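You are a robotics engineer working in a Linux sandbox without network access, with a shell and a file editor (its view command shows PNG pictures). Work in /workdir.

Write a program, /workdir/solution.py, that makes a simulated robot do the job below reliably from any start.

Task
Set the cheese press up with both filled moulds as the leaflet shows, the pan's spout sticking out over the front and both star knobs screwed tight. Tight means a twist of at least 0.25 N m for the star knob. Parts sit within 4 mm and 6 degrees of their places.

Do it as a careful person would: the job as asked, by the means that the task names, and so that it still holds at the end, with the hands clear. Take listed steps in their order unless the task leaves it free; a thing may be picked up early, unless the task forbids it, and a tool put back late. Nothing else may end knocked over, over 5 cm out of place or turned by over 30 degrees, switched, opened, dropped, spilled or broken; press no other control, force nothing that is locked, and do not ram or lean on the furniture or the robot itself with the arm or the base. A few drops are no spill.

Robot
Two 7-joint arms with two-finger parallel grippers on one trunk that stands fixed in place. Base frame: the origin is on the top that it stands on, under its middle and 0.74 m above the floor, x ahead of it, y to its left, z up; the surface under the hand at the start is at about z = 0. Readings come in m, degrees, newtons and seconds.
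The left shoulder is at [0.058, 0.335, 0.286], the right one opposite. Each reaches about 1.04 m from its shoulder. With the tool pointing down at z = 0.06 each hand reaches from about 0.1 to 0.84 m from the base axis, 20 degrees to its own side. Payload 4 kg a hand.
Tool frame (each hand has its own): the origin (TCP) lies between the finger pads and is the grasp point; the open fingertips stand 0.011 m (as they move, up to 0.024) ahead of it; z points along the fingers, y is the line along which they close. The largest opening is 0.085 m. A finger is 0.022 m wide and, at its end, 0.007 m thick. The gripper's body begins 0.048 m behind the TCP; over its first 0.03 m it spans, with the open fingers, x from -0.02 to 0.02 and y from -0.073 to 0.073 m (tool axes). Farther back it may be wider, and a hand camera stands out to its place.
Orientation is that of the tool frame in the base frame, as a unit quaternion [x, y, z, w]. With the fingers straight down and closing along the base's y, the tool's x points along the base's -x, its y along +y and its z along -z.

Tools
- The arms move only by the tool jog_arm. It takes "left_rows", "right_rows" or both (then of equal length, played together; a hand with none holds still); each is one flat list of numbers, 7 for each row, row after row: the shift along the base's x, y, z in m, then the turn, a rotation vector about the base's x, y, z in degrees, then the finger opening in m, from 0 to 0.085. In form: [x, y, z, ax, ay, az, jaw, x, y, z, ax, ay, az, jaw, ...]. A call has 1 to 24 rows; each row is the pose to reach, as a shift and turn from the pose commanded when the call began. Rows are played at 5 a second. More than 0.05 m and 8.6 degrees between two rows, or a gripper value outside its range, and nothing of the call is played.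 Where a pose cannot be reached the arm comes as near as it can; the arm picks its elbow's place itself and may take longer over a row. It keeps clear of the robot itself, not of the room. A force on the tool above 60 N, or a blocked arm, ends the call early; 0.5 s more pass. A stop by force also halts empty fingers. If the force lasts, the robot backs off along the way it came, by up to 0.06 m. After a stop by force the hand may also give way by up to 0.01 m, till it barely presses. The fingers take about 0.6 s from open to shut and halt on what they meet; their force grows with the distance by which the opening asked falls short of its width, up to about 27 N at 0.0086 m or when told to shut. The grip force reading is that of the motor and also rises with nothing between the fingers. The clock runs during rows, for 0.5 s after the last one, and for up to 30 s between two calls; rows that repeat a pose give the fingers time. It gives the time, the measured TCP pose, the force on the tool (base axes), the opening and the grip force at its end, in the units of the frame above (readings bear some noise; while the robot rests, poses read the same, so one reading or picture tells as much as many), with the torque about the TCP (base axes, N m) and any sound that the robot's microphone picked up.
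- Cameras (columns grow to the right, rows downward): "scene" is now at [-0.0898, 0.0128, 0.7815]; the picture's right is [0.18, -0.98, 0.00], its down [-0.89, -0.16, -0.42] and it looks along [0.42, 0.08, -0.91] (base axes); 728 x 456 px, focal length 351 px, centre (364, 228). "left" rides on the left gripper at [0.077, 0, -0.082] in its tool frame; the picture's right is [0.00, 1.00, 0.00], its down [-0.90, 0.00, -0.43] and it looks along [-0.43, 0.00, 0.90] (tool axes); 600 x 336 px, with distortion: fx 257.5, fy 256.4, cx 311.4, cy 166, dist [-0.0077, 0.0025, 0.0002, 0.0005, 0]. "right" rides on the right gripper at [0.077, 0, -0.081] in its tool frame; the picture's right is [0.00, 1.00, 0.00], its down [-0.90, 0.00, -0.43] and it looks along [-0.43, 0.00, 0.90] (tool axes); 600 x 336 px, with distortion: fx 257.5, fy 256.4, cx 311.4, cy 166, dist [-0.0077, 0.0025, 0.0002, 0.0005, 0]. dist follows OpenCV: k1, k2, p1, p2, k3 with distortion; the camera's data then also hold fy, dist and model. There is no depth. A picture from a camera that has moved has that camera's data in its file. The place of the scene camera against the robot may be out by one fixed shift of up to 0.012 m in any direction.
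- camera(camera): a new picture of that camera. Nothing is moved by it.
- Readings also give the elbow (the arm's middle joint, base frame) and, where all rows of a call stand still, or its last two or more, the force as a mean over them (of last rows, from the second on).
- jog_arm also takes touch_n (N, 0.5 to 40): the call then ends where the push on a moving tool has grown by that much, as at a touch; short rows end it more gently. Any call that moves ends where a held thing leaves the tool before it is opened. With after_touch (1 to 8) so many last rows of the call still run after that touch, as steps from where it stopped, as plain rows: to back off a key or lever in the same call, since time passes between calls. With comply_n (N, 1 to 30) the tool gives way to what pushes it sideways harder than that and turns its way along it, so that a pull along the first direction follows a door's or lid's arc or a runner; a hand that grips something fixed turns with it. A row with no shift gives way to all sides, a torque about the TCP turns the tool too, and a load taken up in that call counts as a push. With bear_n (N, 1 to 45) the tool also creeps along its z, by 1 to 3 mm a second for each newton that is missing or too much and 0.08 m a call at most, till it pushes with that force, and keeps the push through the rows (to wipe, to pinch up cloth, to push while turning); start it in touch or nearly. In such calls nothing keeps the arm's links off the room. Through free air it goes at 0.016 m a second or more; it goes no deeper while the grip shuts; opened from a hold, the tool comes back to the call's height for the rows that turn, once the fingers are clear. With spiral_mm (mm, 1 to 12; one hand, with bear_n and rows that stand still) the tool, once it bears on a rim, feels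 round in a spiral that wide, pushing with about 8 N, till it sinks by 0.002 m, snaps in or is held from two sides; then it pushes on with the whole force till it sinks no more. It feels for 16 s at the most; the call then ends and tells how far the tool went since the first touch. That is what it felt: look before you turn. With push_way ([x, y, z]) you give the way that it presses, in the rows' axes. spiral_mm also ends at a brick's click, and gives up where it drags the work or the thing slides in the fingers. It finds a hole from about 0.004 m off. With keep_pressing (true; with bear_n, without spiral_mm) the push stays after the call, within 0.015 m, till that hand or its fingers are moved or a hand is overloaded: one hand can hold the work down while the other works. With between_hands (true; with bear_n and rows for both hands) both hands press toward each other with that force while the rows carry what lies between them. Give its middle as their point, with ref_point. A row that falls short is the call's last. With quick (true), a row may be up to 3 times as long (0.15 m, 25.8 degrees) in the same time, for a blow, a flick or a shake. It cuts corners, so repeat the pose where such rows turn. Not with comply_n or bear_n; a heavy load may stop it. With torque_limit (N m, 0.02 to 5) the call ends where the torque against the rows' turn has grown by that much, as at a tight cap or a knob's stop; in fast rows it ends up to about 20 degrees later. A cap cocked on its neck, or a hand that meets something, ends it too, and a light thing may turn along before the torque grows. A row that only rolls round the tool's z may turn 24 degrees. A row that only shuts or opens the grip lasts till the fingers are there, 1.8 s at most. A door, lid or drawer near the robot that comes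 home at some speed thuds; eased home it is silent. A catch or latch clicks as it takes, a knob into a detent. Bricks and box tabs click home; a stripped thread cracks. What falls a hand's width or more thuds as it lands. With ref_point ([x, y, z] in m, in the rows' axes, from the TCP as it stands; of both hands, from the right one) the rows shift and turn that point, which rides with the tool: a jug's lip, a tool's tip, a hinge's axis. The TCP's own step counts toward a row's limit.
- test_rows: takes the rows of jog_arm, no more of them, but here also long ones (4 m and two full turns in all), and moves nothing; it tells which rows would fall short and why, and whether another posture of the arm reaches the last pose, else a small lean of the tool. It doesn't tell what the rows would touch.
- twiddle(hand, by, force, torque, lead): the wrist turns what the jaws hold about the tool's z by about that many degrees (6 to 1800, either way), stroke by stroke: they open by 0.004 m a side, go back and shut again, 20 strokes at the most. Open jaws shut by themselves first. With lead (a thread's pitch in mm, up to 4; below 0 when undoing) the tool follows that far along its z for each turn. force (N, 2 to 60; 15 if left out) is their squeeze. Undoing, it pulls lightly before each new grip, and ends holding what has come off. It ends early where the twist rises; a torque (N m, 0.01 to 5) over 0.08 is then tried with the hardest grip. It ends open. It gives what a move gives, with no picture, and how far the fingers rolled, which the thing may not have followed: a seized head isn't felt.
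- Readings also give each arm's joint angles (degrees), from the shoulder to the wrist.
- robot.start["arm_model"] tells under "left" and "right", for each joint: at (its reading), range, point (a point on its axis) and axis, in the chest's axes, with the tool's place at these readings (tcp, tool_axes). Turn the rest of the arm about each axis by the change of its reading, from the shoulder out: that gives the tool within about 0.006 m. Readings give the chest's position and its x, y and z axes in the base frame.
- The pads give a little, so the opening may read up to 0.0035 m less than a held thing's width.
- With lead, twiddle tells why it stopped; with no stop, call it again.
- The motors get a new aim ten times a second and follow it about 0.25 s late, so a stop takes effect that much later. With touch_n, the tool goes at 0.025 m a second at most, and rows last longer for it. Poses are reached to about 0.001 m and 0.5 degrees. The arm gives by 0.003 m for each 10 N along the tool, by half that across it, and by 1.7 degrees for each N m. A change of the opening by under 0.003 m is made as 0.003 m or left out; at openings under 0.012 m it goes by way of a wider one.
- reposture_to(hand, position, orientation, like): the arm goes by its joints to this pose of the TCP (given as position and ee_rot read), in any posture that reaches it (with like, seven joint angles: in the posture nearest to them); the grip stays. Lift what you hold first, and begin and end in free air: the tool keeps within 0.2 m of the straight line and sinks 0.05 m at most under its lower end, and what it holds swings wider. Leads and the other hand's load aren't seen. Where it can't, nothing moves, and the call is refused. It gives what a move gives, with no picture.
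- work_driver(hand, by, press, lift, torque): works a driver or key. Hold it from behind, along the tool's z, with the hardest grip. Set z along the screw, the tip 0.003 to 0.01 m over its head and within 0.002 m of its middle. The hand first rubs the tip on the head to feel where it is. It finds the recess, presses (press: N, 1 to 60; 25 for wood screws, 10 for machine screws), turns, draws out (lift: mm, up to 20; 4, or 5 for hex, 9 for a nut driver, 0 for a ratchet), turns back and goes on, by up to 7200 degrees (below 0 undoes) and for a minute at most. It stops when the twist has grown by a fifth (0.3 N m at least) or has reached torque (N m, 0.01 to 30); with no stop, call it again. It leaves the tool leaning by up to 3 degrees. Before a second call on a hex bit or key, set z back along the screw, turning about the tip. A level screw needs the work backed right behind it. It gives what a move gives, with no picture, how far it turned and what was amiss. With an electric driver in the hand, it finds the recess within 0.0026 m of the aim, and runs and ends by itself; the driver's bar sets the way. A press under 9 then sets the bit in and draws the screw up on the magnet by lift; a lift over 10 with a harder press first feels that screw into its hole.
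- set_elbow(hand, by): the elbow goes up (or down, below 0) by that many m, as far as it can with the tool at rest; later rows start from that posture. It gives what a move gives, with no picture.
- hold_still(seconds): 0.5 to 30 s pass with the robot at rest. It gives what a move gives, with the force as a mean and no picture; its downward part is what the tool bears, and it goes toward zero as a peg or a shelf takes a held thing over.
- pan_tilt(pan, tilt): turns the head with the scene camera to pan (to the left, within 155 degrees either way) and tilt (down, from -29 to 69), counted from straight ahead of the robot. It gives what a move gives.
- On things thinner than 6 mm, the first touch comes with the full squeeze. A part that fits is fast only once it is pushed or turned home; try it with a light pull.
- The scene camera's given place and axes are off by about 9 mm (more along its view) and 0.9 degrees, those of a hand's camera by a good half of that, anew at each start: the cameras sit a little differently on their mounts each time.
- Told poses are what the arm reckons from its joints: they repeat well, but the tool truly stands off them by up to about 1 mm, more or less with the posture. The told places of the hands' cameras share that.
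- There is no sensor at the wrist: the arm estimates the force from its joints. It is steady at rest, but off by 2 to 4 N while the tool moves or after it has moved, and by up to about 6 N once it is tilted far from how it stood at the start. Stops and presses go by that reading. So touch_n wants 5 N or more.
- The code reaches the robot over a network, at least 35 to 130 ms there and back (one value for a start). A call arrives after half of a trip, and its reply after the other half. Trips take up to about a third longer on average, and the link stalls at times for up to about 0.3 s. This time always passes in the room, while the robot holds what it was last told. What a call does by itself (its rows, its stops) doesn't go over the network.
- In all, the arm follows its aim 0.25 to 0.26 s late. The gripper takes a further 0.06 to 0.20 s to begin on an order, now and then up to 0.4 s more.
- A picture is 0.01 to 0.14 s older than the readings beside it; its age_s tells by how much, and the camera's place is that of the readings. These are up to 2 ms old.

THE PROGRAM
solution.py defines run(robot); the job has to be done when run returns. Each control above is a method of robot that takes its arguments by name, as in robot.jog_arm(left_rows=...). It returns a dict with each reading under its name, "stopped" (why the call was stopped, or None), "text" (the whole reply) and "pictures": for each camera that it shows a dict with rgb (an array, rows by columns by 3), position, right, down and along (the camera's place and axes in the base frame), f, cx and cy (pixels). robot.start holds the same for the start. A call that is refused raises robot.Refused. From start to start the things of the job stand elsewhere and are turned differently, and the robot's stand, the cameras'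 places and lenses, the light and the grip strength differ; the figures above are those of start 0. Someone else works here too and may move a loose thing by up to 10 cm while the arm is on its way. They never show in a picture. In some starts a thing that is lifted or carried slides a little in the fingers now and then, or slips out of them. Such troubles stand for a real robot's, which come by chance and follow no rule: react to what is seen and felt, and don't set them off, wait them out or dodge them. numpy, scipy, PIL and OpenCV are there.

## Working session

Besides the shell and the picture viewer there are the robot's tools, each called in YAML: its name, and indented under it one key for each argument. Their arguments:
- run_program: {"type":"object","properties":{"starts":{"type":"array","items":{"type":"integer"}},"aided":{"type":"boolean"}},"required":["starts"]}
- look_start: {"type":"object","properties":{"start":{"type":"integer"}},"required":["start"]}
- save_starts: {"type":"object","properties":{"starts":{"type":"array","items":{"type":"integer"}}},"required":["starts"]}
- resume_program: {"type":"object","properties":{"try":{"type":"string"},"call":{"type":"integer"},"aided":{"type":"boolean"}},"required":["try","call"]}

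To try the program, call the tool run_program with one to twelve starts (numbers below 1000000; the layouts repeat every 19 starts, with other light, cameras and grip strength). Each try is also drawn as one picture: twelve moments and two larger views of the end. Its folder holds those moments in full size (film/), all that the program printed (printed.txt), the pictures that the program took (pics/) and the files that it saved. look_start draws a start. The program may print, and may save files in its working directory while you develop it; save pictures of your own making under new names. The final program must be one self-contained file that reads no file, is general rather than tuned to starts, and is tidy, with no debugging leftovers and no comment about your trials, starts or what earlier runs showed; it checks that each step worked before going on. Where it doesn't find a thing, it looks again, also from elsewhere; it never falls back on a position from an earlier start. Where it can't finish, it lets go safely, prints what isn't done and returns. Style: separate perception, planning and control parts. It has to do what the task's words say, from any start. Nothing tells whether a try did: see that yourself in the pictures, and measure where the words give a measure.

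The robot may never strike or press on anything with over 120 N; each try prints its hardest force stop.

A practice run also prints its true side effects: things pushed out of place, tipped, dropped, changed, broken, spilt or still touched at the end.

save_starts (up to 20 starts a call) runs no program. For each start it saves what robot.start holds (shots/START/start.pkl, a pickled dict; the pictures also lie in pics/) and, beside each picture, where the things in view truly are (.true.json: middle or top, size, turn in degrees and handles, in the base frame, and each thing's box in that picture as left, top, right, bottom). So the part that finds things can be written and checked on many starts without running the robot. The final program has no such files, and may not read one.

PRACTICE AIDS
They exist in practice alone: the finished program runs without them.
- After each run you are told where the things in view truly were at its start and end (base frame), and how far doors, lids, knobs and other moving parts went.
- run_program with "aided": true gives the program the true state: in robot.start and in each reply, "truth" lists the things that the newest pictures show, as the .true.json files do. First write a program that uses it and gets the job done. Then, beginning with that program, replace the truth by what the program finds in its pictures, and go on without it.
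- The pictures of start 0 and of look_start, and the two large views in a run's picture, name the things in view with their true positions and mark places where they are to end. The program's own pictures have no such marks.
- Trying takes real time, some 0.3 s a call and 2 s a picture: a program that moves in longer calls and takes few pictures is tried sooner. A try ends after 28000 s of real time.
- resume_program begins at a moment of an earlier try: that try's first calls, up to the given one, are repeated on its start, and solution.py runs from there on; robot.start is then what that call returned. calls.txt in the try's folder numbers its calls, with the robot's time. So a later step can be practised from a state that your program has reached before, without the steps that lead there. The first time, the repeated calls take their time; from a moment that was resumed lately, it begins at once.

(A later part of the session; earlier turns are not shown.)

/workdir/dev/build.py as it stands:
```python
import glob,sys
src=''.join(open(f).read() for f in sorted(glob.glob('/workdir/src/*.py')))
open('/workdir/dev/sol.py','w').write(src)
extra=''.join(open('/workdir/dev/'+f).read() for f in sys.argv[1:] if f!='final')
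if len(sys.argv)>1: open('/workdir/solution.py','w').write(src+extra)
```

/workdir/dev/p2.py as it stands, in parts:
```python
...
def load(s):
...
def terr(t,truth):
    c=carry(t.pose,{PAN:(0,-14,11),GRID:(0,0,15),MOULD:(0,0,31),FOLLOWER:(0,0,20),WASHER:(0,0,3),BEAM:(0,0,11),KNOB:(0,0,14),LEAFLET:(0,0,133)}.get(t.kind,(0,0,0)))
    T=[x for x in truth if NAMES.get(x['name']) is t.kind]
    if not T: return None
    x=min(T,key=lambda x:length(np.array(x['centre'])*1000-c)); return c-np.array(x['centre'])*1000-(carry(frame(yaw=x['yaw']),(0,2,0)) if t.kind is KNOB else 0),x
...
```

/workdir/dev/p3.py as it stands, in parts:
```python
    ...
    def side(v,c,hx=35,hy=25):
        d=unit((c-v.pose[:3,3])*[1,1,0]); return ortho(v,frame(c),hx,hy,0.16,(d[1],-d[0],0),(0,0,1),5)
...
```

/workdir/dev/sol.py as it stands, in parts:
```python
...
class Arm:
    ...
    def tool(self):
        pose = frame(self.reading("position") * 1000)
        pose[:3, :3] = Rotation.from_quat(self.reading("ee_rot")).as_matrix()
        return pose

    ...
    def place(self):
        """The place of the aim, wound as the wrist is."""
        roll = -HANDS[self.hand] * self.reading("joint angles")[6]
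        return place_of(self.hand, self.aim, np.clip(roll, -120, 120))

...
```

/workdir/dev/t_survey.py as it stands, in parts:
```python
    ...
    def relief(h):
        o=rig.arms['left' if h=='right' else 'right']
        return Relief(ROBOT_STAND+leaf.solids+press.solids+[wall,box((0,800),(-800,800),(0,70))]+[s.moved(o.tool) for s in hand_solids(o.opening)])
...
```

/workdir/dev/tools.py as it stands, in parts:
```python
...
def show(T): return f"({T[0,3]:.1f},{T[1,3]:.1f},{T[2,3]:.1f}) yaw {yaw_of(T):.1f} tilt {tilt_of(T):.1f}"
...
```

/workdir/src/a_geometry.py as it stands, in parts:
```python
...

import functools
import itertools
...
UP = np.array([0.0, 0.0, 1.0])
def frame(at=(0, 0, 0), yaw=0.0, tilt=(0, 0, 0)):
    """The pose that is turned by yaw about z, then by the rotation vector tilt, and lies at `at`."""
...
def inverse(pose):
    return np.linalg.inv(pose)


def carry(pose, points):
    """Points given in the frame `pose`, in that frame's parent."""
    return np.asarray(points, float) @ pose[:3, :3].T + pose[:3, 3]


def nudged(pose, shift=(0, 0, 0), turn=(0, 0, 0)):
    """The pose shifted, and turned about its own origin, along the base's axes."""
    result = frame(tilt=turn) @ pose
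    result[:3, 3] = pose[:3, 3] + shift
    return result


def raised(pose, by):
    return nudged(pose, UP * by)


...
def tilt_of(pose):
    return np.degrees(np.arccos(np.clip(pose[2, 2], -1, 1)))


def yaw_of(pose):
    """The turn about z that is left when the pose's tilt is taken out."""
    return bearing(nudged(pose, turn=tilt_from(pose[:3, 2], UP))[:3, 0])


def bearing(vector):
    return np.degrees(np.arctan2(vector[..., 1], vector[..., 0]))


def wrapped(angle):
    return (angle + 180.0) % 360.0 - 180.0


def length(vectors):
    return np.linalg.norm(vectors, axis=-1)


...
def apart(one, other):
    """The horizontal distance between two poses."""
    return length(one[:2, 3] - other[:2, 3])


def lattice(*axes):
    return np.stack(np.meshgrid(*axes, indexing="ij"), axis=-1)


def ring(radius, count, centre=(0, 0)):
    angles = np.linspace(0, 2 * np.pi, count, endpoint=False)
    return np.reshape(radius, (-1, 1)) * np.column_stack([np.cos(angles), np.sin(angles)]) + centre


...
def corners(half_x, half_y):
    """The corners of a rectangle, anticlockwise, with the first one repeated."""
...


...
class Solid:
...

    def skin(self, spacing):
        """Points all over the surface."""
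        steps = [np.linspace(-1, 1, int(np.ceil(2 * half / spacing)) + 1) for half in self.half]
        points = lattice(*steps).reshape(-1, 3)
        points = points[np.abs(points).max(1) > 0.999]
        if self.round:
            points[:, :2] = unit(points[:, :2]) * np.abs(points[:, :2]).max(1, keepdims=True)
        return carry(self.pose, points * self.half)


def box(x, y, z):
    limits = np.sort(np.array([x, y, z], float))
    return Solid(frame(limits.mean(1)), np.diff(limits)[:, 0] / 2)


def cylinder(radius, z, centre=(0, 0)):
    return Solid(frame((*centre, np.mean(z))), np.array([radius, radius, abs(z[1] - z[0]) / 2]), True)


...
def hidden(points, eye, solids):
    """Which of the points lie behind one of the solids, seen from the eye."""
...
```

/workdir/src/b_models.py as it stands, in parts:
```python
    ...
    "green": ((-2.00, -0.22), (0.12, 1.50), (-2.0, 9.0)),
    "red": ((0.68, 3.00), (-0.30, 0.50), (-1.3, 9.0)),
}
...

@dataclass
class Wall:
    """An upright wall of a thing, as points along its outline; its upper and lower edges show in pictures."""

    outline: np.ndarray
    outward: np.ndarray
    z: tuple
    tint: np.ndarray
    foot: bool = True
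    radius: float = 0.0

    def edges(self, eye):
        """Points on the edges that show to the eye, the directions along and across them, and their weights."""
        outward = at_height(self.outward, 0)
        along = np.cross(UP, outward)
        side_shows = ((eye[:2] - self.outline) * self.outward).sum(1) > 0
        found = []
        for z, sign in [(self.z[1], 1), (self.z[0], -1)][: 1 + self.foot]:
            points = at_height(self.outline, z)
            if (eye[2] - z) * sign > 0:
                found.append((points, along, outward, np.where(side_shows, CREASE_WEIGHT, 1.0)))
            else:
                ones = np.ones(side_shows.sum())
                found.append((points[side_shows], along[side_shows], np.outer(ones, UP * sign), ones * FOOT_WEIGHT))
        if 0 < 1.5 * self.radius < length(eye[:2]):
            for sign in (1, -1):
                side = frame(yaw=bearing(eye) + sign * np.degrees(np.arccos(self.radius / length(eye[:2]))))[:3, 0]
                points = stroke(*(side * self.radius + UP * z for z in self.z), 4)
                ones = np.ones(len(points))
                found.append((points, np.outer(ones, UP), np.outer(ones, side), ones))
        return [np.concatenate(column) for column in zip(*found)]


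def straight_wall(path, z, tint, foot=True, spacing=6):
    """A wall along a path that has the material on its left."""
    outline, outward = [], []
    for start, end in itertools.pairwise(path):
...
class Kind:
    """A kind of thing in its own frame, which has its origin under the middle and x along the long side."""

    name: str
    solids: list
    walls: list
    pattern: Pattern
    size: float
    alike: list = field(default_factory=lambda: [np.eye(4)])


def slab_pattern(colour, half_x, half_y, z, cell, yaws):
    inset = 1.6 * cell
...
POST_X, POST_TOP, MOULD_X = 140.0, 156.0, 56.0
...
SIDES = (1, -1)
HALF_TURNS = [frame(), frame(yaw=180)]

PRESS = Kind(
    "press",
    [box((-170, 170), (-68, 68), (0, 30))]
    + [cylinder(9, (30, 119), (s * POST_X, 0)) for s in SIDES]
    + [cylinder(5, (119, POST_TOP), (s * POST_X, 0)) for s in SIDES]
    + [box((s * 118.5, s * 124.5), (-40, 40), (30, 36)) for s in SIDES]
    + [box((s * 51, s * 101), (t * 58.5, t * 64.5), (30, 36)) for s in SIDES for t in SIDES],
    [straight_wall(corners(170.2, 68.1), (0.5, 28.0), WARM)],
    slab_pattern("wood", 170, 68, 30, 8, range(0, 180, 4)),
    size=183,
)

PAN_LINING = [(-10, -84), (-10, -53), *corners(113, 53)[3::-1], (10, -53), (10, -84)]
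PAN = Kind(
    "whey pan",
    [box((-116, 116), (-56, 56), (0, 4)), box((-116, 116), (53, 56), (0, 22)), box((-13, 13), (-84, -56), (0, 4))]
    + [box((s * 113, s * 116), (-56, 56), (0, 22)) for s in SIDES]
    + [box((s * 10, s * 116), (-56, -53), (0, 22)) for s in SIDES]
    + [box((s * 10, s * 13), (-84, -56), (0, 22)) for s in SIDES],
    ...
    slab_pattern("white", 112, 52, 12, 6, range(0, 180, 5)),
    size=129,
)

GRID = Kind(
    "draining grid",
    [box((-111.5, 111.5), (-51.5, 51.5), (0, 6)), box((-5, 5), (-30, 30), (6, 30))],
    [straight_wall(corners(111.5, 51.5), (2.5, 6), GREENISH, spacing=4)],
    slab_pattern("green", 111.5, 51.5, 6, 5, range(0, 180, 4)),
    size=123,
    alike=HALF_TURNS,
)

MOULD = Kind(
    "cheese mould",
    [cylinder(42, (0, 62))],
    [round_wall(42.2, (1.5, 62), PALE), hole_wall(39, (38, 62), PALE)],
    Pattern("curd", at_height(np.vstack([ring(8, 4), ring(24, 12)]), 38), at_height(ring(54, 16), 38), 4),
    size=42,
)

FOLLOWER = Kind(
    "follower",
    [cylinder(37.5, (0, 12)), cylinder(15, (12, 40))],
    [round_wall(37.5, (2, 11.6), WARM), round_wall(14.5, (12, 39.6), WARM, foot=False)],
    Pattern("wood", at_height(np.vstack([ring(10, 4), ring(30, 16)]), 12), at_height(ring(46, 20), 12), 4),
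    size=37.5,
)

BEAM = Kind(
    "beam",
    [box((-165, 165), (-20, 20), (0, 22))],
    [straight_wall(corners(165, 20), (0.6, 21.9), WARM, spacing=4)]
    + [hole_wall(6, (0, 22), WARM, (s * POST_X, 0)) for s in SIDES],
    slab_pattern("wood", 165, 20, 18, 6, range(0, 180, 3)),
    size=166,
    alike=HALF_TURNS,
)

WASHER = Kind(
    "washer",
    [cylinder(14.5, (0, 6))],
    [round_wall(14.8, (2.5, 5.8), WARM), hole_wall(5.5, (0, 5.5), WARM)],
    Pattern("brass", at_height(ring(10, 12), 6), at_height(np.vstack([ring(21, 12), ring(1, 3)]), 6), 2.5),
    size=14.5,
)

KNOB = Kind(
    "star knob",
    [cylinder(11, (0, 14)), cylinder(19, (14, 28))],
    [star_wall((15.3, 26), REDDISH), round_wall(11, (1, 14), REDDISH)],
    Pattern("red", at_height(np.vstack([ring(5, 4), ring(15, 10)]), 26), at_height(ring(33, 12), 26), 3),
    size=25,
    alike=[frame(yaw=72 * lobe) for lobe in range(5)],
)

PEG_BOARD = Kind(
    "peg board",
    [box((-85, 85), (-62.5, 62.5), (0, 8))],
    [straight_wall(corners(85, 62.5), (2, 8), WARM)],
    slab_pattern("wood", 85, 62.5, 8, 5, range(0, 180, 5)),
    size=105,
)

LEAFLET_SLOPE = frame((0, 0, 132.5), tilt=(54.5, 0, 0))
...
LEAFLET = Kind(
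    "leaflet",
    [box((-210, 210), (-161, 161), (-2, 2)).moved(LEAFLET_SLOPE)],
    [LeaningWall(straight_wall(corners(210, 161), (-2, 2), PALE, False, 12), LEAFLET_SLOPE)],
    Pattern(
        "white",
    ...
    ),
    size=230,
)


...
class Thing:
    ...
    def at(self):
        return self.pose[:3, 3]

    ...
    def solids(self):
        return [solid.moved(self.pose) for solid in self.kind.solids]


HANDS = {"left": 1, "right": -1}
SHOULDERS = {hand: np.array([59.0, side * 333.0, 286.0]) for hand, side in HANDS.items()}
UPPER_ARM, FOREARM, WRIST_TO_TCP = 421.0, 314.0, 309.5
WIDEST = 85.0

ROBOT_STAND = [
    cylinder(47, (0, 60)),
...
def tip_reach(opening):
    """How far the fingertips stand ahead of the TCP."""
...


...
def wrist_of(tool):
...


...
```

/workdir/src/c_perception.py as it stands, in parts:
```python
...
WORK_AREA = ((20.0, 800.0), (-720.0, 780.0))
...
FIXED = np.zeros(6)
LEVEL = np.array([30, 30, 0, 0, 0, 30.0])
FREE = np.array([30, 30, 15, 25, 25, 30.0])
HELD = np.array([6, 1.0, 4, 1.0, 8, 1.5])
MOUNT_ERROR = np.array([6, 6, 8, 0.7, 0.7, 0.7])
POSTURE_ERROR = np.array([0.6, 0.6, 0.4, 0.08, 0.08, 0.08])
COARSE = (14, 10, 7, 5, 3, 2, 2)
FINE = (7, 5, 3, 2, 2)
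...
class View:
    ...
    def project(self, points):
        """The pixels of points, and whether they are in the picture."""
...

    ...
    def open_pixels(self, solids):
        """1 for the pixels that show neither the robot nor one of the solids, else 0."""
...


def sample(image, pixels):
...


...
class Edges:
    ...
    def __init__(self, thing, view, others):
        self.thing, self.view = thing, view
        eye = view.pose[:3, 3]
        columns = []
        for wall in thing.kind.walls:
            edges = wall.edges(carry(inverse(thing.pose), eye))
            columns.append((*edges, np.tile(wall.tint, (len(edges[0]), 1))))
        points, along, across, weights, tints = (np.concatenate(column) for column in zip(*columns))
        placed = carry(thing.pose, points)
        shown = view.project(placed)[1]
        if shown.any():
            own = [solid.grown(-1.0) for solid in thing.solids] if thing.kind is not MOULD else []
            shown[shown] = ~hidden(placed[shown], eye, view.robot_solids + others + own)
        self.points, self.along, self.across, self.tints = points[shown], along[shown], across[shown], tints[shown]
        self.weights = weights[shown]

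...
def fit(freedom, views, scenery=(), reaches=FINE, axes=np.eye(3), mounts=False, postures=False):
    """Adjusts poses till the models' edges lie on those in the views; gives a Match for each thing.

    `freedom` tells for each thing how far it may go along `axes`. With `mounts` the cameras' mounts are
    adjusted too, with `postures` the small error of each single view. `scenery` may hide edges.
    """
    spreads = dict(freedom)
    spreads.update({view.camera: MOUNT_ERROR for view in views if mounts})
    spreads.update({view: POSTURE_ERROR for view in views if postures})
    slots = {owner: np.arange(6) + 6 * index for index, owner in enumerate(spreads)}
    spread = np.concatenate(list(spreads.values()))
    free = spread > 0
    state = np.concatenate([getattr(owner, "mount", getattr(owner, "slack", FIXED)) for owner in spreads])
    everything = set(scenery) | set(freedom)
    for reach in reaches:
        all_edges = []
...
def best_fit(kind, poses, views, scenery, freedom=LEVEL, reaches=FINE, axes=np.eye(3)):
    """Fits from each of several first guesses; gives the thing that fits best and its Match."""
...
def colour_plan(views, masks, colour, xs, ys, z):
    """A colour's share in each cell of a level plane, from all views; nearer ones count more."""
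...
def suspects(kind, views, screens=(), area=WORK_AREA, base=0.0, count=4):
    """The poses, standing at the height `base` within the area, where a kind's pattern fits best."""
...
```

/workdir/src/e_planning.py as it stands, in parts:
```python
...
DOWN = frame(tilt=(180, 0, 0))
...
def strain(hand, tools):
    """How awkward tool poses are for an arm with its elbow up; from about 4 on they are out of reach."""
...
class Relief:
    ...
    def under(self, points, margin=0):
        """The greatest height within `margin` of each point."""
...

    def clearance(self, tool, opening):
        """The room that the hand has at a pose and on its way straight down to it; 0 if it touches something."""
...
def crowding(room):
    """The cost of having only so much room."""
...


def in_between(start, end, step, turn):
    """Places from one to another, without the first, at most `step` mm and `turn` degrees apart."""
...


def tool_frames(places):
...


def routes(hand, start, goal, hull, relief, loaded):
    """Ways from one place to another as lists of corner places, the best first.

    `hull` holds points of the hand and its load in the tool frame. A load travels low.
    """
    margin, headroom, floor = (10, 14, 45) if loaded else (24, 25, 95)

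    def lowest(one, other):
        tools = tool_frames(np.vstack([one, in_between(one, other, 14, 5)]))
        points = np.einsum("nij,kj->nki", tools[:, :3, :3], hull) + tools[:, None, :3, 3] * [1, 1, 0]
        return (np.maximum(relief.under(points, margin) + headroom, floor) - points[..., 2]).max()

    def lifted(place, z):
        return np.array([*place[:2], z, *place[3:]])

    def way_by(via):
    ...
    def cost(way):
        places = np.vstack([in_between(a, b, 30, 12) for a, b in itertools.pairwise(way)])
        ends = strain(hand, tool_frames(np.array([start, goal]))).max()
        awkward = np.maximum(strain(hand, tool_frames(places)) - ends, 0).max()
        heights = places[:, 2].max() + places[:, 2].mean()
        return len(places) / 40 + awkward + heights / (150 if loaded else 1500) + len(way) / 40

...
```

```bash
cd /workdir; python - <<'E'
p='src/a_geometry.py'; s=open(p).read()
old=s[s.index("@dataclass\nclass Solid:"):s.index("    def skin(self")]
new='''@dataclass
class Solid:
    """A box, or a cylinder or tube along the z axis of its pose."""

    pose: np.ndarray
    half: np.ndarray
    round: bool = False
    bore: float = 0.0

    def moved(self, pose):
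        return Solid(pose @ self.pose, self.half, self.round, self.bore)

    def grown(self, by):
        return Solid(self.pose, np.maximum(self.half + by, 0.1), self.round, self.bore and self.bore - by)

    def holds(self, points):
        points = carry(inverse(self.pose), points)
        radius = length(points[..., :2])
        return (np.abs(points) < self.half).all(-1) & ((radius < self.half[0]) & (radius >= self.bore) | (not self.round))

    def span(self, start, way):
        """For the rays start + t * way: t where they first enter and where they leave (less, if they miss)."""
        start = (start - self.pose[:3, 3]) @ self.pose[:3, :3]
        way = way @ self.pose[:3, :3]
        way = np.where(np.abs(way) < 1e-7, 1e-7, way)
        one, other = (-self.half - start) / way, (self.half - start) / way
        enter, leave = np.minimum(one, other).max(-1), np.maximum(one, other).min(-1)
        if self.round:
            inside, outside = _within_radius(start[..., :2], way[..., :2], self.half[0])
            enter, leave = np.maximum(enter, inside), np.minimum(leave, outside)
        if self.bore:
            inside, outside = _within_radius(start[..., :2], way[..., :2], self.bore)
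            enter = np.where((inside <= enter) & (enter < outside), outside, enter)
        return enter, leave

'''
s=s.replace(old,new)
s=s.replace('''def box(x, y, z):''','''def _within_radius(start, way, radius):
    a, b = (way**2).sum(-1), (way * start).sum(-1)
    root = np.sqrt(np.maximum(b * b - a * ((start**2).sum(-1) - radius**2), 0))
    return (-b - root) / a, (root - b) / a


def box(x, y, z):''')
s=s.replace('''def cylinder(radius, z, centre=(0, 0)):
    return Solid(frame((*centre, np.mean(z))), np.array([radius, radius, abs(z[1] - z[0]) / 2]), True)''','''def cylinder(radius, z, centre=(0, 0), bore=0.0):
    return Solid(frame((*centre, np.mean(z))), np.array([radius, radius, abs(z[1] - z[0]) / 2]), True, bore)''')
open(p,'w').write(s)

p='src/b_models.py'; s=open(p).read()
s=s.replace("corners(170.2, 68.1), (0.5, 28.0)","corners(170.1, 68.1), (1.2, 28.6)")
s=s.replace("[cylinder(42, (0, 62))],","[cylinder(42, (0, 62), bore=39), cylinder(39, (0, 38))],")
s=s.replace('''    size: float
    alike: list = field(default_factory=lambda: [np.eye(4)])
''','''    size: float
    height: float
    spins: tuple = (0,)
    round: bool = False
''')
s=s.replace("HALF_TURNS = [frame(), frame(yaw=180)]\n","ANY_SPIN = tuple(range(0, 360, 15))\n")
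s=s.replace("    size=183,\n","    size=183,\n    height=POST_TOP,\n").replace("    size=129,\n","    size=129,\n    height=22,\n")
s=s.replace("    size=123,\n    alike=HALF_TURNS,","    size=123,\n    height=30,\n    spins=(0, 180),")
s=s.replace("    size=42,\n","    size=42,\n    height=62,\n    spins=ANY_SPIN,\n    round=True,\n")
s=s.replace("    size=37.5,\n","    size=37.5,\n    height=40,\n    spins=ANY_SPIN,\n    round=True,\n")
s=s.replace("    size=166,\n    alike=HALF_TURNS,","    size=166,\n    height=22,\n    spins=(0, 180),")
s=s.replace("    size=14.5,\n","    size=14.5,\n    height=6,\n    spins=ANY_SPIN,\n    round=True,\n")
s=s.replace("    size=25,\n    alike=[frame(yaw=72 * lobe) for lobe in range(5)],","    size=25,\n    height=28,\n    spins=ANY_SPIN,")
s=s.replace("    size=105,\n","    size=105,\n    height=8,\n").replace("    size=230,\n","    size=230,\n    height=265,\n")
s=s.replace('''    """A kind of thing in its own frame, which has its origin under the middle and x along the long side."""''','''    """A kind of thing in its own frame, which has its origin under the middle and x along the long side.

    `size` is its reach from the middle, `spins` are the turns at which it fits its place.
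    """''')
s=s.replace('''    "red": ((0.68''','''    "grey": ((-0.10, 0.10), (-0.15, 0.12), (-1.0, 0.9)),
    "red": ((0.68''')
s=s.replace("[cylinder(11, (0, 14)), cylinder(19, (14, 28))],","[cylinder(11, (0, 14)), cylinder(19, (14, 26))] + [cylinder(6, (15, 26), lobe) for lobe in ring(17.8, 5)],")
s=s.replace('''        return [solid.moved(self.pose) for solid in self.kind.solids]
''','''        return [solid.moved(self.pose) for solid in self.kind.solids]

    def skin(self, spacing, grown=0.0):
        return np.vstack([solid.grown(grown).skin(spacing) for solid in self.solids])

    def overlaps(self, other):
        points = self.skin(8, grown=-3)
        return any(solid.grown(-1.5).holds(points).any() for solid in other.solids)
''')
open(p,'w').write(s)

p='src/c_perception.py'; s=open(p).read()
s=s.replace("own = [solid.grown(-1.0) for solid in thing.solids] if thing.kind is not MOULD else []","own = [solid.grown(-1.0) for solid in thing.solids]")
s=s.replace("    spreads = dict(freedom)\n","    spreads = {thing: spread * [1, 1, 1, 1, 1, not thing.kind.round] for thing, spread in freedom.items()}\n")
s=s.replace("HELD = np.array([6, 1.0, 4, 1.0, 8, 1.5])\n","HELD_FAST = np.array([2, 1.0, 0.6, 0.4, 0.6, 1.5])\nHELD_LOOSELY = np.array([8, 1.5, 5, 2, 10, 4])\n")
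open(p,'w').write(s)

p='src/e_planning.py'; s=open(p).read()
old=s[s.index("    def lowest(one, other):"):s.index("    def lifted(place, z):")]
new='''    def spread_out(places):
        tools = tool_frames(places)
        return np.einsum("nij,kj->nki", tools[:, :3, :3], hull) + tools[:, None, :3, 3] * [1, 1, 0]

    ends = spread_out(np.array([start, goal]))

    def lowest(one, other):
        points = spread_out(np.vstack([one, in_between(one, other, 14, 5)]))
        from_ends = np.minimum(length(points - ends[0]), length(points - ends[1]))
        ground = np.where(from_ends > 2 * margin, relief.under(points, margin), relief.under(points, 4))
        return (np.maximum(ground + headroom, floor) - points[..., 2]).max()

'''
s=s.replace(old,new)
s=s.replace('''        ends = strain(hand, tool_frames(np.array([start, goal]))).max()
        awkward = np.maximum(strain(hand, tool_frames(places)) - ends, 0).max()''','''        awkward = np.maximum(strain(hand, tool_frames(places)).max(), 0.5)''')
s=s.replace("else (24, 25, 95)\n\n    def spread_out","else (22, 25, 95)\n\n    def spread_out")
s=s.rstrip('\n')+'''


# ---- Grasps --------------------------------------------------------------------------


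@dataclass
class Hold:
    """Where a kind of part is pinched: at which spots (x, y, bearing of the hand's camera side), and how."""

    spots: list
    floor: float
    width: float
    openings: tuple
    leans: tuple = (0, 12, -12, 24, -24, 35, -35)


HOLDS = {
    PAN: Hold([(x, 54.5, yaw) for x in (0, 25, -25) for yaw in (0, 180)], 6.5, 3, (24, 14)),
    GRID: Hold([(0, 0, 90), (0, 0, -90)], 12, 10, (26,)),
    MOULD: Hold([(*spot, bearing(spot) + s * 90) for spot in ring(40.5, 24) for s in SIDES], 45, 4, (22, 14)),
    FOLLOWER: Hold([(0, 0, yaw) for yaw in ANY_SPIN], 18, 30, (44, 38)),
    BEAM: Hold([(0, 0, 0), (0, 0, 180)], 3.5, 40, (56, 48)),
    WASHER: Hold([(0, 0, yaw) for yaw in ANY_SPIN], 1.3, 29, (42, 37)),
    KNOB: Hold([(*spot, bearing(spot) + s * 90) for spot in ring(2, 5) for s in SIDES], 11.5, 46, (60, 55)),
}


@dataclass
class Grasp:
    """The tool's pose in the part's frame, and the jaws' opening before and while they hold."""

    pose: np.ndarray
    opening: float
    width: float
    lean: float
    cost: float


def grasps(kind):
    hold = HOLDS[kind]
    for (x, y, yaw), lean, opening in itertools.product(hold.spots, hold.leans, hold.openings):
        # A leaning finger reaches a flat part only with its lower corner.
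        aside = -np.clip(lean / 3, -8, 8) if kind is WASHER else 0.0
        z = hold.floor + (11 - abs(aside)) * np.sin(np.radians(abs(lean)))
        pose = frame((x, y, z), yaw) @ frame(tilt=(0, -lean, 0)) @ DOWN @ frame((-aside, 0, -tip_reach(hold.width)))
        cost = (lean / (14 if kind is WASHER else 22)) ** 2 + 0.4 * (opening < hold.openings[0]) + (kind is PAN) * abs(x) / 40
        yield Grasp(pose, opening, hold.width, lean, cost)


@dataclass
class Transfer:
    """Which hand takes a part by which grasp to which pose."""

    hand: str
    grasp: Grasp
    goal: np.ndarray
    cost: float


def roll_of(hand, tools):
    return wrapped(bearing(tools[..., :3, 0]) - bearing(wrist_of(tools) - SHOULDERS[hand]))


def transfers(part, goal, spins, relief, screwing=False):
    """Ways to take a part to a goal pose, which may be turned by any of the spins; the best first."""
    goals = np.array([goal @ frame(yaw=spin) for spin in spins])
    drafts = []
    for hand, grasp in itertools.product(HANDS, grasps(part.kind)):
        if screwing and grasp.lean:
            continue
        take, puts = part.pose @ grasp.pose, goals @ grasp.pose
        taking = grasp.cost + max(strain(hand, take), strain(hand, raised(take, 110)))
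        putting = strain(hand, puts) + np.abs(roll_of(hand, puts) - roll_of(hand, take)) / 400
        if screwing:
            putting += ((roll_of(hand, puts) - 95) / 40) ** 2
        drafts += [(taking + cost, hand, grasp, index) for index, cost in enumerate(putting) if taking + cost < 14]

    @functools.cache
    def crowded(opening, *tool):
        return crowding(relief.clearance(np.reshape(tool, (4, 4)), opening))

    found = []
    for cost, hand, grasp, index in sorted(drafts, key=lambda draft: draft[0]):
        if len(found) >= 12 and cost > found[11].cost:
            break
        for pose in (part.pose, goals[index]):
            if cost < np.inf:
                cost += crowded(grasp.opening, *(pose @ grasp.pose).round(2).ravel())
        if cost < np.inf:
            bisect.insort(found, Transfer(hand, grasp, goals[index], cost), key=lambda transfer: transfer.cost)
    return found[:12]


def resting_places(part, relief):
    """Poses on the free table, within easy reach, where a part can be put down to be taken anew."""
    spots = lattice(np.arange(240, 581, 20), np.arange(-440, 441, 20)).reshape(-1, 2)
    room = relief.under(spots[:, None] + np.vstack([ring(part.kind.size + 35, 24), ring(part.kind.size, 12), (0, 0)]), 16)
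    spots = spots[room.max(1) == 0]
    spots = sorted(spots, key=lambda spot: length(spot - part.at[:2]) / 3 + abs(spot[0] - 420) + abs(spot[1]) / 2)
    return [frame((*spot, 0)) for spot in spots[:24:4]]


# ---- The places of the parts ---------------------------------------------------------


@dataclass(eq=False)
class Seat:
    """A part's place: `x` along the press and `z` over the table. Its way in begins at the height `mouth`."""

    kind: Kind
    x: float
    z: float
    mouth: float
    within: "Seat | None" = None
    part: "Thing | None" = None

    def pose(self, press):
        """The pose for the part; one that goes into another part follows that part's true place."""
        base = press.pose
        if self.within:
            holder = self.within.part
            turn = 0 if holder.kind.round else wrapped(2 * (yaw_of(holder.pose) - yaw_of(base))) / 2
            base = frame((*holder.at[:2], 0), yaw_of(base) + turn) @ frame((-self.within.x, 0, 0))
        return base @ frame((self.x, 0, self.z))


def leaflet_steps():
    """The seats in the order of the leaflet."""
    pan = Seat(PAN, 0, 30, 36)
    grid = Seat(GRID, 0, 34, 52, pan)
    moulds = [Seat(MOULD, -s * MOULD_X, 40, 46, grid) for s in SIDES]
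    followers = [Seat(FOLLOWER, mould.x, 78, 102, mould) for mould in moulds]
    washers = [Seat(WASHER, s * POST_X, 141, POST_TOP) for s in SIDES]
    knobs = [Seat(KNOB, s * POST_X, 147, POST_TOP) for s in SIDES]
    return [pan, grid, *moulds, *followers, Seat(BEAM, 0, 119, POST_TOP), *washers, *knobs]


'''
open(p,'w').write(s)
E
sed -i 's/^import functools/import bisect\nimport functools/' src/a_geometry.py
cat > src/d_scene.py <<'E'
# ---- What is known of the table ------------------------------------------------------

STOCK = {LEAFLET: 1, PEG_BOARD: 1, BEAM: 1, PAN: 1, GRID: 1, MOULD: 2, FOLLOWER: 2, KNOB: 2, WASHER: 2}

# Heights on which a part may lie flat: table, peg board, press, pan, grid, curd, follower, beam.
LEVELS = np.array([0, 8, 30, 34, 40, 78, 90, 141.0])


def around(point, radius):
    return tuple((max(low, middle - radius), min(high, middle + radius)) for middle, (low, high) in zip(point, WORK_AREA))


def nearest_views(views, point, count=7):
    showing = [view for view in views if view.project(point)[1]
               and not hidden(point[None], view.pose[:3, 3], view.robot_solids)[0]]
    return sorted(showing, key=lambda view: length(view.pose[:3, 3] - point) / view.focal[0])[:count]


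def upright_guesses(kind, pose):
    """First guesses for a thing whose pattern was seen at a pose."""
    if kind is PAN:
        return [pose, pose @ frame(yaw=180)]
    if kind is KNOB:
        return [raised(pose, 4) @ frame(yaw=spin) for spin in (0, 24, 48)]
    if kind is WASHER:
        return [pose, raised(pose, 8)] + [nudged(pose, 6 * UP, (*tilt, 0)) for tilt in ring(25, 4)]
    return [pose]


class Scene:
    """The things on the table, as last seen."""

    def __init__(self):
        self.press = None
        self.things = []
        self.wall = None

    def of_kind(self, kind):
        return [thing for thing in self.things if thing.kind is kind]

    def without(self, *things):
        return [thing for thing in self.things if thing not in things]

    def forget(self, thing):
        self.things = self.without(thing)

    def get_bearings(self, views):
        """Finds the leaflet, the wall and the press roughly; tells whether the press shows."""
        self.things = [Thing(LEAFLET, pose) for pose in suspects(LEAFLET, views, count=1)]
        self.find_wall(views)
        poses = suspects(PRESS, views, self.things, count=3)
        if poses:
            press, match = best_fit(PRESS, poses, views[:1], self.things, reaches=COARSE)
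            if match.share > 0.35:
                # The press is the same from both sides; its y axis shall point away from the robot.
                self.press = Thing(PRESS, frame(press.at, wrapped(2 * (yaw_of(press.pose) + 90)) / 2 - 90))
                self.things.append(self.press)
        return self.press is not None

    def find_wall(self, views):
        """The wall stands where the table's grey ends."""
        xs, ys = np.arange(500, 1000, 5), np.arange(-600, 600, 20)
        masks = [view.open_pixels([]) for view in views]
        grey = (colour_plan(views, masks, "grey", xs, ys, 0) > 0.6).mean(1)
        self.wall = xs[np.argmax(np.cumsum(grey - 0.2))] - 10.0

    def calibrate(self, views):
        """Finds the press and the errors of the cameras' mounts together; tells whether that worked."""
        distant = [view for view in views if length(view.pose[:3, 3] - self.press.at) > 290]
        fit({self.press: LEVEL}, distant, self.things, COARSE, mounts=True)
        return fit({self.press: LEVEL}, views, self.things, mounts=True, postures=True)[self.press].share > 0.65

    def take_stock(self, views, keep=()):
        """Finds all things but those in `keep` anew."""
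        self.things = [self.press, *keep]
        for kind, count in STOCK.items():
            while len(self.of_kind(kind)) < count and self.find(kind, views):
                pass

    def refine(self, views):
        """Fits the cameras' mounts and all things that stand level together."""
        level = {thing: LEVEL for thing in self.things if thing.kind is not LEAFLET and tilt_of(thing.pose) < 1}
        fit(level, views, self.things, FINE[2:], mounts=True, postures=True)

    def find(self, kind, views, area=WORK_AREA, bases=(0,)):
        """Looks for one more thing of a kind and adds it; None if there is none."""
        freedom = FREE if kind in (WASHER, KNOB) or len(bases) > 1 else LEVEL
        best, least = None, 0.45 if kind is LEAFLET else 0.55
        for base in bases:
            for pose in suspects(kind, views, self.of_kind(LEAFLET), area, base, 12 if kind is WASHER else 4):
                if any(apart(pose, twin.pose) < kind.size and abs(twin.at[2] - base) < 30 for twin in self.of_kind(kind)):
                    continue
                near = nearest_views(views, pose[:3, 3] + UP * kind.height / 2)
                thing, match = best_fit(kind, upright_guesses(kind, pose), near, self.things, freedom, COARSE[1:])
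                if match.share > least and self.is_credible(thing, near):
                    best, least = (thing, near), match.share
                if least > 0.8:
                    break
        if best:
            self.things.append(best[0])
            self.lay_flat(*best)
        return best and best[0]

    def is_credible(self, thing, views):
        """A thing must be over the table, outside the other things, and have its colour."""
        if thing.skin(10)[:, 2].min() < -6 or any(thing.overlaps(other) for other in self.without(thing)):
            return False
        colour = "wood" if thing.kind is WASHER else thing.kind.pattern.colour
        points = carry(thing.pose, thing.kind.pattern.inside)
        shares = [sample(view.colour(colour), view.project(points)[0][None]).mean() for view in views]
        return max(shares) > 0.3

    def lay_flat(self, thing, views):
        """A thing that seems to lie about flat on a known height is taken to lie exactly so."""
        level = LEVELS[np.abs(LEVELS - thing.at[2]).argmin()]
        rise = thing.kind.size * np.sin(np.radians(tilt_of(thing.pose)))
        if abs(level - thing.at[2]) < 3.9 and rise < 3.2 + thing.kind.size / 100 and tilt_of(thing.pose) < 90:
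            middle = carry(thing.pose, UP * thing.kind.height * 0.7)
            thing.pose = frame((*middle[:2], level), yaw_of(thing.pose))
            fit({thing: LEVEL}, views, self.things, FINE[1:])

    def confirm(self, thing, views):
        """Fits a thing to new views, near where it was; tells whether it is there."""
        flat = tilt_of(thing.pose) < 0.1
        seen, match = best_fit(thing.kind, [thing.pose], views, self.without(thing), LEVEL if flat else FREE / 6, COARSE[1:])
        if match.good:
            thing.pose = seen.pose
        return match.good

    def anchor(self, view, fixed):
        """Corrects a view by things that are known; gives the move from the told to the corrected frame."""
        before = view.pose
        fit({thing: FIXED for thing in fixed}, [view], self.things, FINE[1:], postures=True)
        return view.pose @ inverse(before)

    def fit_held(self, part, views, tool):
        """Fits a part that is in the fingers, where it may have slid; tells whether it was made out."""
        others, axes = self.without(part), tool[:3, :3]
        seen, match = best_fit(part.kind, [part.pose], views, others, HELD_FAST, FINE, axes)
        slides = [((0, 0, 0), 0)]
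        if match.share < 0.7:
            slides += [((x, 0, z), turn) for x in (-6, 0, 6) for z in (0, 6) for turn in (-8, 0, 8)]
        pinch = tool @ frame((0, 0, 15))
        guesses = [pinch @ frame(shift, tilt=(0, turn, 0)) @ inverse(pinch) @ part.pose for shift, turn in slides]
        slid, better = best_fit(part.kind, guesses, views, others, HELD_LOOSELY, COARSE, axes)
        if better.share > match.share + 0.06:
            seen, match = slid, better
        if match.share > 0.4:
            part.pose = seen.pose
        return match.share > 0.4


E
cat > dev/p5.py <<'E'
from p2 import *
for s in map(int,sys.argv[1:]):
    V,cams,truth=load(s); t0=time.time()
    S=Scene(); S.get_bearings(sorted(V[:3],key=lambda v:v.name!='scene')); w0=S.wall
    ok=S.calibrate(V); S.take_stock(V); S.refine(V); S.find_wall(V)
    print(s,ok,'wall',w0,S.wall,show(S.press.pose),round(time.time()-t0),'s',len(S.things),' '.join(f"{t.kind.name[-6:]}{terr(t,truth)[0].round(1) if terr(t,truth) else ''}{'t%d'%tilt_of(t.pose) if tilt_of(t.pose)>0.1 else ''}" for t in S.things))
    for v in V: v._colours={}
    pickle.dump(([(t.kind.name,t.pose) for t in S.things],S.wall),open(f'v/scene{s}.pkl','wb'))
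E
python dev/build.py; python dev/p5.py 1 3 4 10 & python dev/p5.py 12 2 8 9; wait
```

```text
1 True wall 985.0 985.0 (315.4,-50.5,0.0) yaw -89.9 tilt 0.0 31 s 14 press eaflet[-0.4  1.4  0. ]  board beam[0.7 0.2 0. ] ey pan[28.4  4.6  0. ] g grid[0.2 0.1 0. ]  mould[ 0.1 -1.2  0. ]  mould[ 0.3 -1.2  0. ] llower[ 1.2 -1.2  0. ] llower[ 1.  -1.2  0. ] r knob[ 0.5 -0.4  0. ] r knob[0.3 0.  0. ] washer[0.9 0.2 0. ] washer[ 1.2 -1.1  0. ]
3 True wall 875.0 900.0 (315.1,249.7,0.0) yaw -90.0 tilt 0.0 30 s 13 press eaflet[ 0.  -4.7  0. ]  board beam[1.5 0.4 0. ] ey pan[ 25.4 -11.9   0. ] g grid[0.7 0.6 0. ]  mould[-0.2 -1.4  0. ] llower[ 1.4 -1.6  0. ] llower[ 0.5 -0.6  0. ] r knob[ 0.4 -0.3  0. ] r knob[-0.5 -0.4  0. ] washer[0.6 0.1 0. ] washer[1.6 0.8 0. ]
4 True wall 815.0 810.0 (315.4,-50.0,0.0) yaw -90.0 tilt 0.0 30 s 14 press eaflet[ 0.2 -0.2  0. ]  board beam[ 1.4 -0.2  0. ] ey pan[1.7 0.7 0. ] g grid[1.2 0.3 0. ]  mould[-0.3 -0.5  0. ]  mould[-0.   0.1  0. ] llower[ 0.9 -0.9  0. ] llower[ 0.2 -0.2  0. ] r knob[-0.   0.2  0. ] r knob[ 0.3 -1.   0. ] washer[-0.  -0.3  0. ] washer[ 1.  -0.1  0. ]
10 True wall 940.0 910.0 (314.7,-150.2,0.0) yaw -90.0 tilt 0.0 31 s 14 press eaflet[-0.6 -0.1  0. ]  board beam[0.7 0.4 0. ] ey pan[-0.3  0.4  0. ] g grid[0.1 0.2 0. ]  mould[ 0.  -1.4  0. ]  mould[-1.  -0.4  0. ] llower[ 0.1 -0.9  0. ] llower[ 0.5 -0.6  0. ] r knob[-0.2 -0.2  0. ] r knob[-0.6 -0.4  0. ] washer[ 0.2 -0.3  0. ] washer[0.3 0.1 0. ]
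12 True wall 985.0 985.0 (315.6,150.1,0.0) yaw -90.0 tilt 0.0 36 s 12 press eaflet[ 1.6 -4.5  0. ]  board beam[1.5 0.7 0. ] ey pan[1.  0.8 0. ] g grid[0.7 0.5 0. ]  mould[0.7 0.1 0. ]  mould[-0.5 -0.9  0. ] llower[ 0.9 -1.   0. ] llower[ 0.5 -1.1  0. ] r knob[0.4 0.  0. ] r knob[ 1.1 -0.3  0. ]
2 True wall 985.0 870.0 (314.7,50.4,0.0) yaw -90.0 tilt 0.0 31 s 14 press eaflet[-1.  -2.2  0. ]  board beam[0.5 0.7 0. ] ey pan[-0.3  0.8  0. ] g grid[-0.1  1.2  0. ]  mould[0.2 0.2 0. ]  mould[-0.7  0.1  0. ] llower[0.4 0.5 0. ] llower[ 0.8 -0.4  0. ] r knob[-0.7  0.9  0. ] r knob[-0.9  0.3  0. ] washer[-0.3  0.   1. ]t22 washer[-0.5  0.1  0. ]
8 True wall 800.0 810.0 (315.3,-149.5,0.0) yaw -90.1 tilt 0.0 32 s 14 press eaflet[-0.3 -3.2  0. ]  board beam[2.2 1.  0. ] ey pan[1.4 1.6 0. ] g grid[1.1 1.1 0. ]  mould[-0.1  0.2  0. ]  mould[-0.2  0.   0. ] llower[ 0.1 -0.   0. ] llower[0.7 0.2 0. ] r knob[-0.3  0.3  0. ] r knob[0.  0.2 0. ] washer[0.5 0.6 0. ] washer[-0.1  0.7  0. ]
9 True wall 875.0 985.0 (264.9,200.0,0.0) yaw -90.0 tilt 0.0 31 s 14 press eaflet[-1.1 -2.3  0. ]  board beam[0.9 0.7 0. ] ey pan[-0.4  0.1  0. ] g grid[-0.1  0.1  0. ]  mould[-0.7 -0.7  0. ]  mould[-0.4 -0.8  0. ] llower[-0.1 -0.9  0. ] llower[ 0.2 -1.   0. ] r knob[-0.4  0.2  0. ] r knob[-0.4 -0.6  0. ] washer[ 0.8 -0.3  0. ] washer[0.1 0.  0. ]
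```

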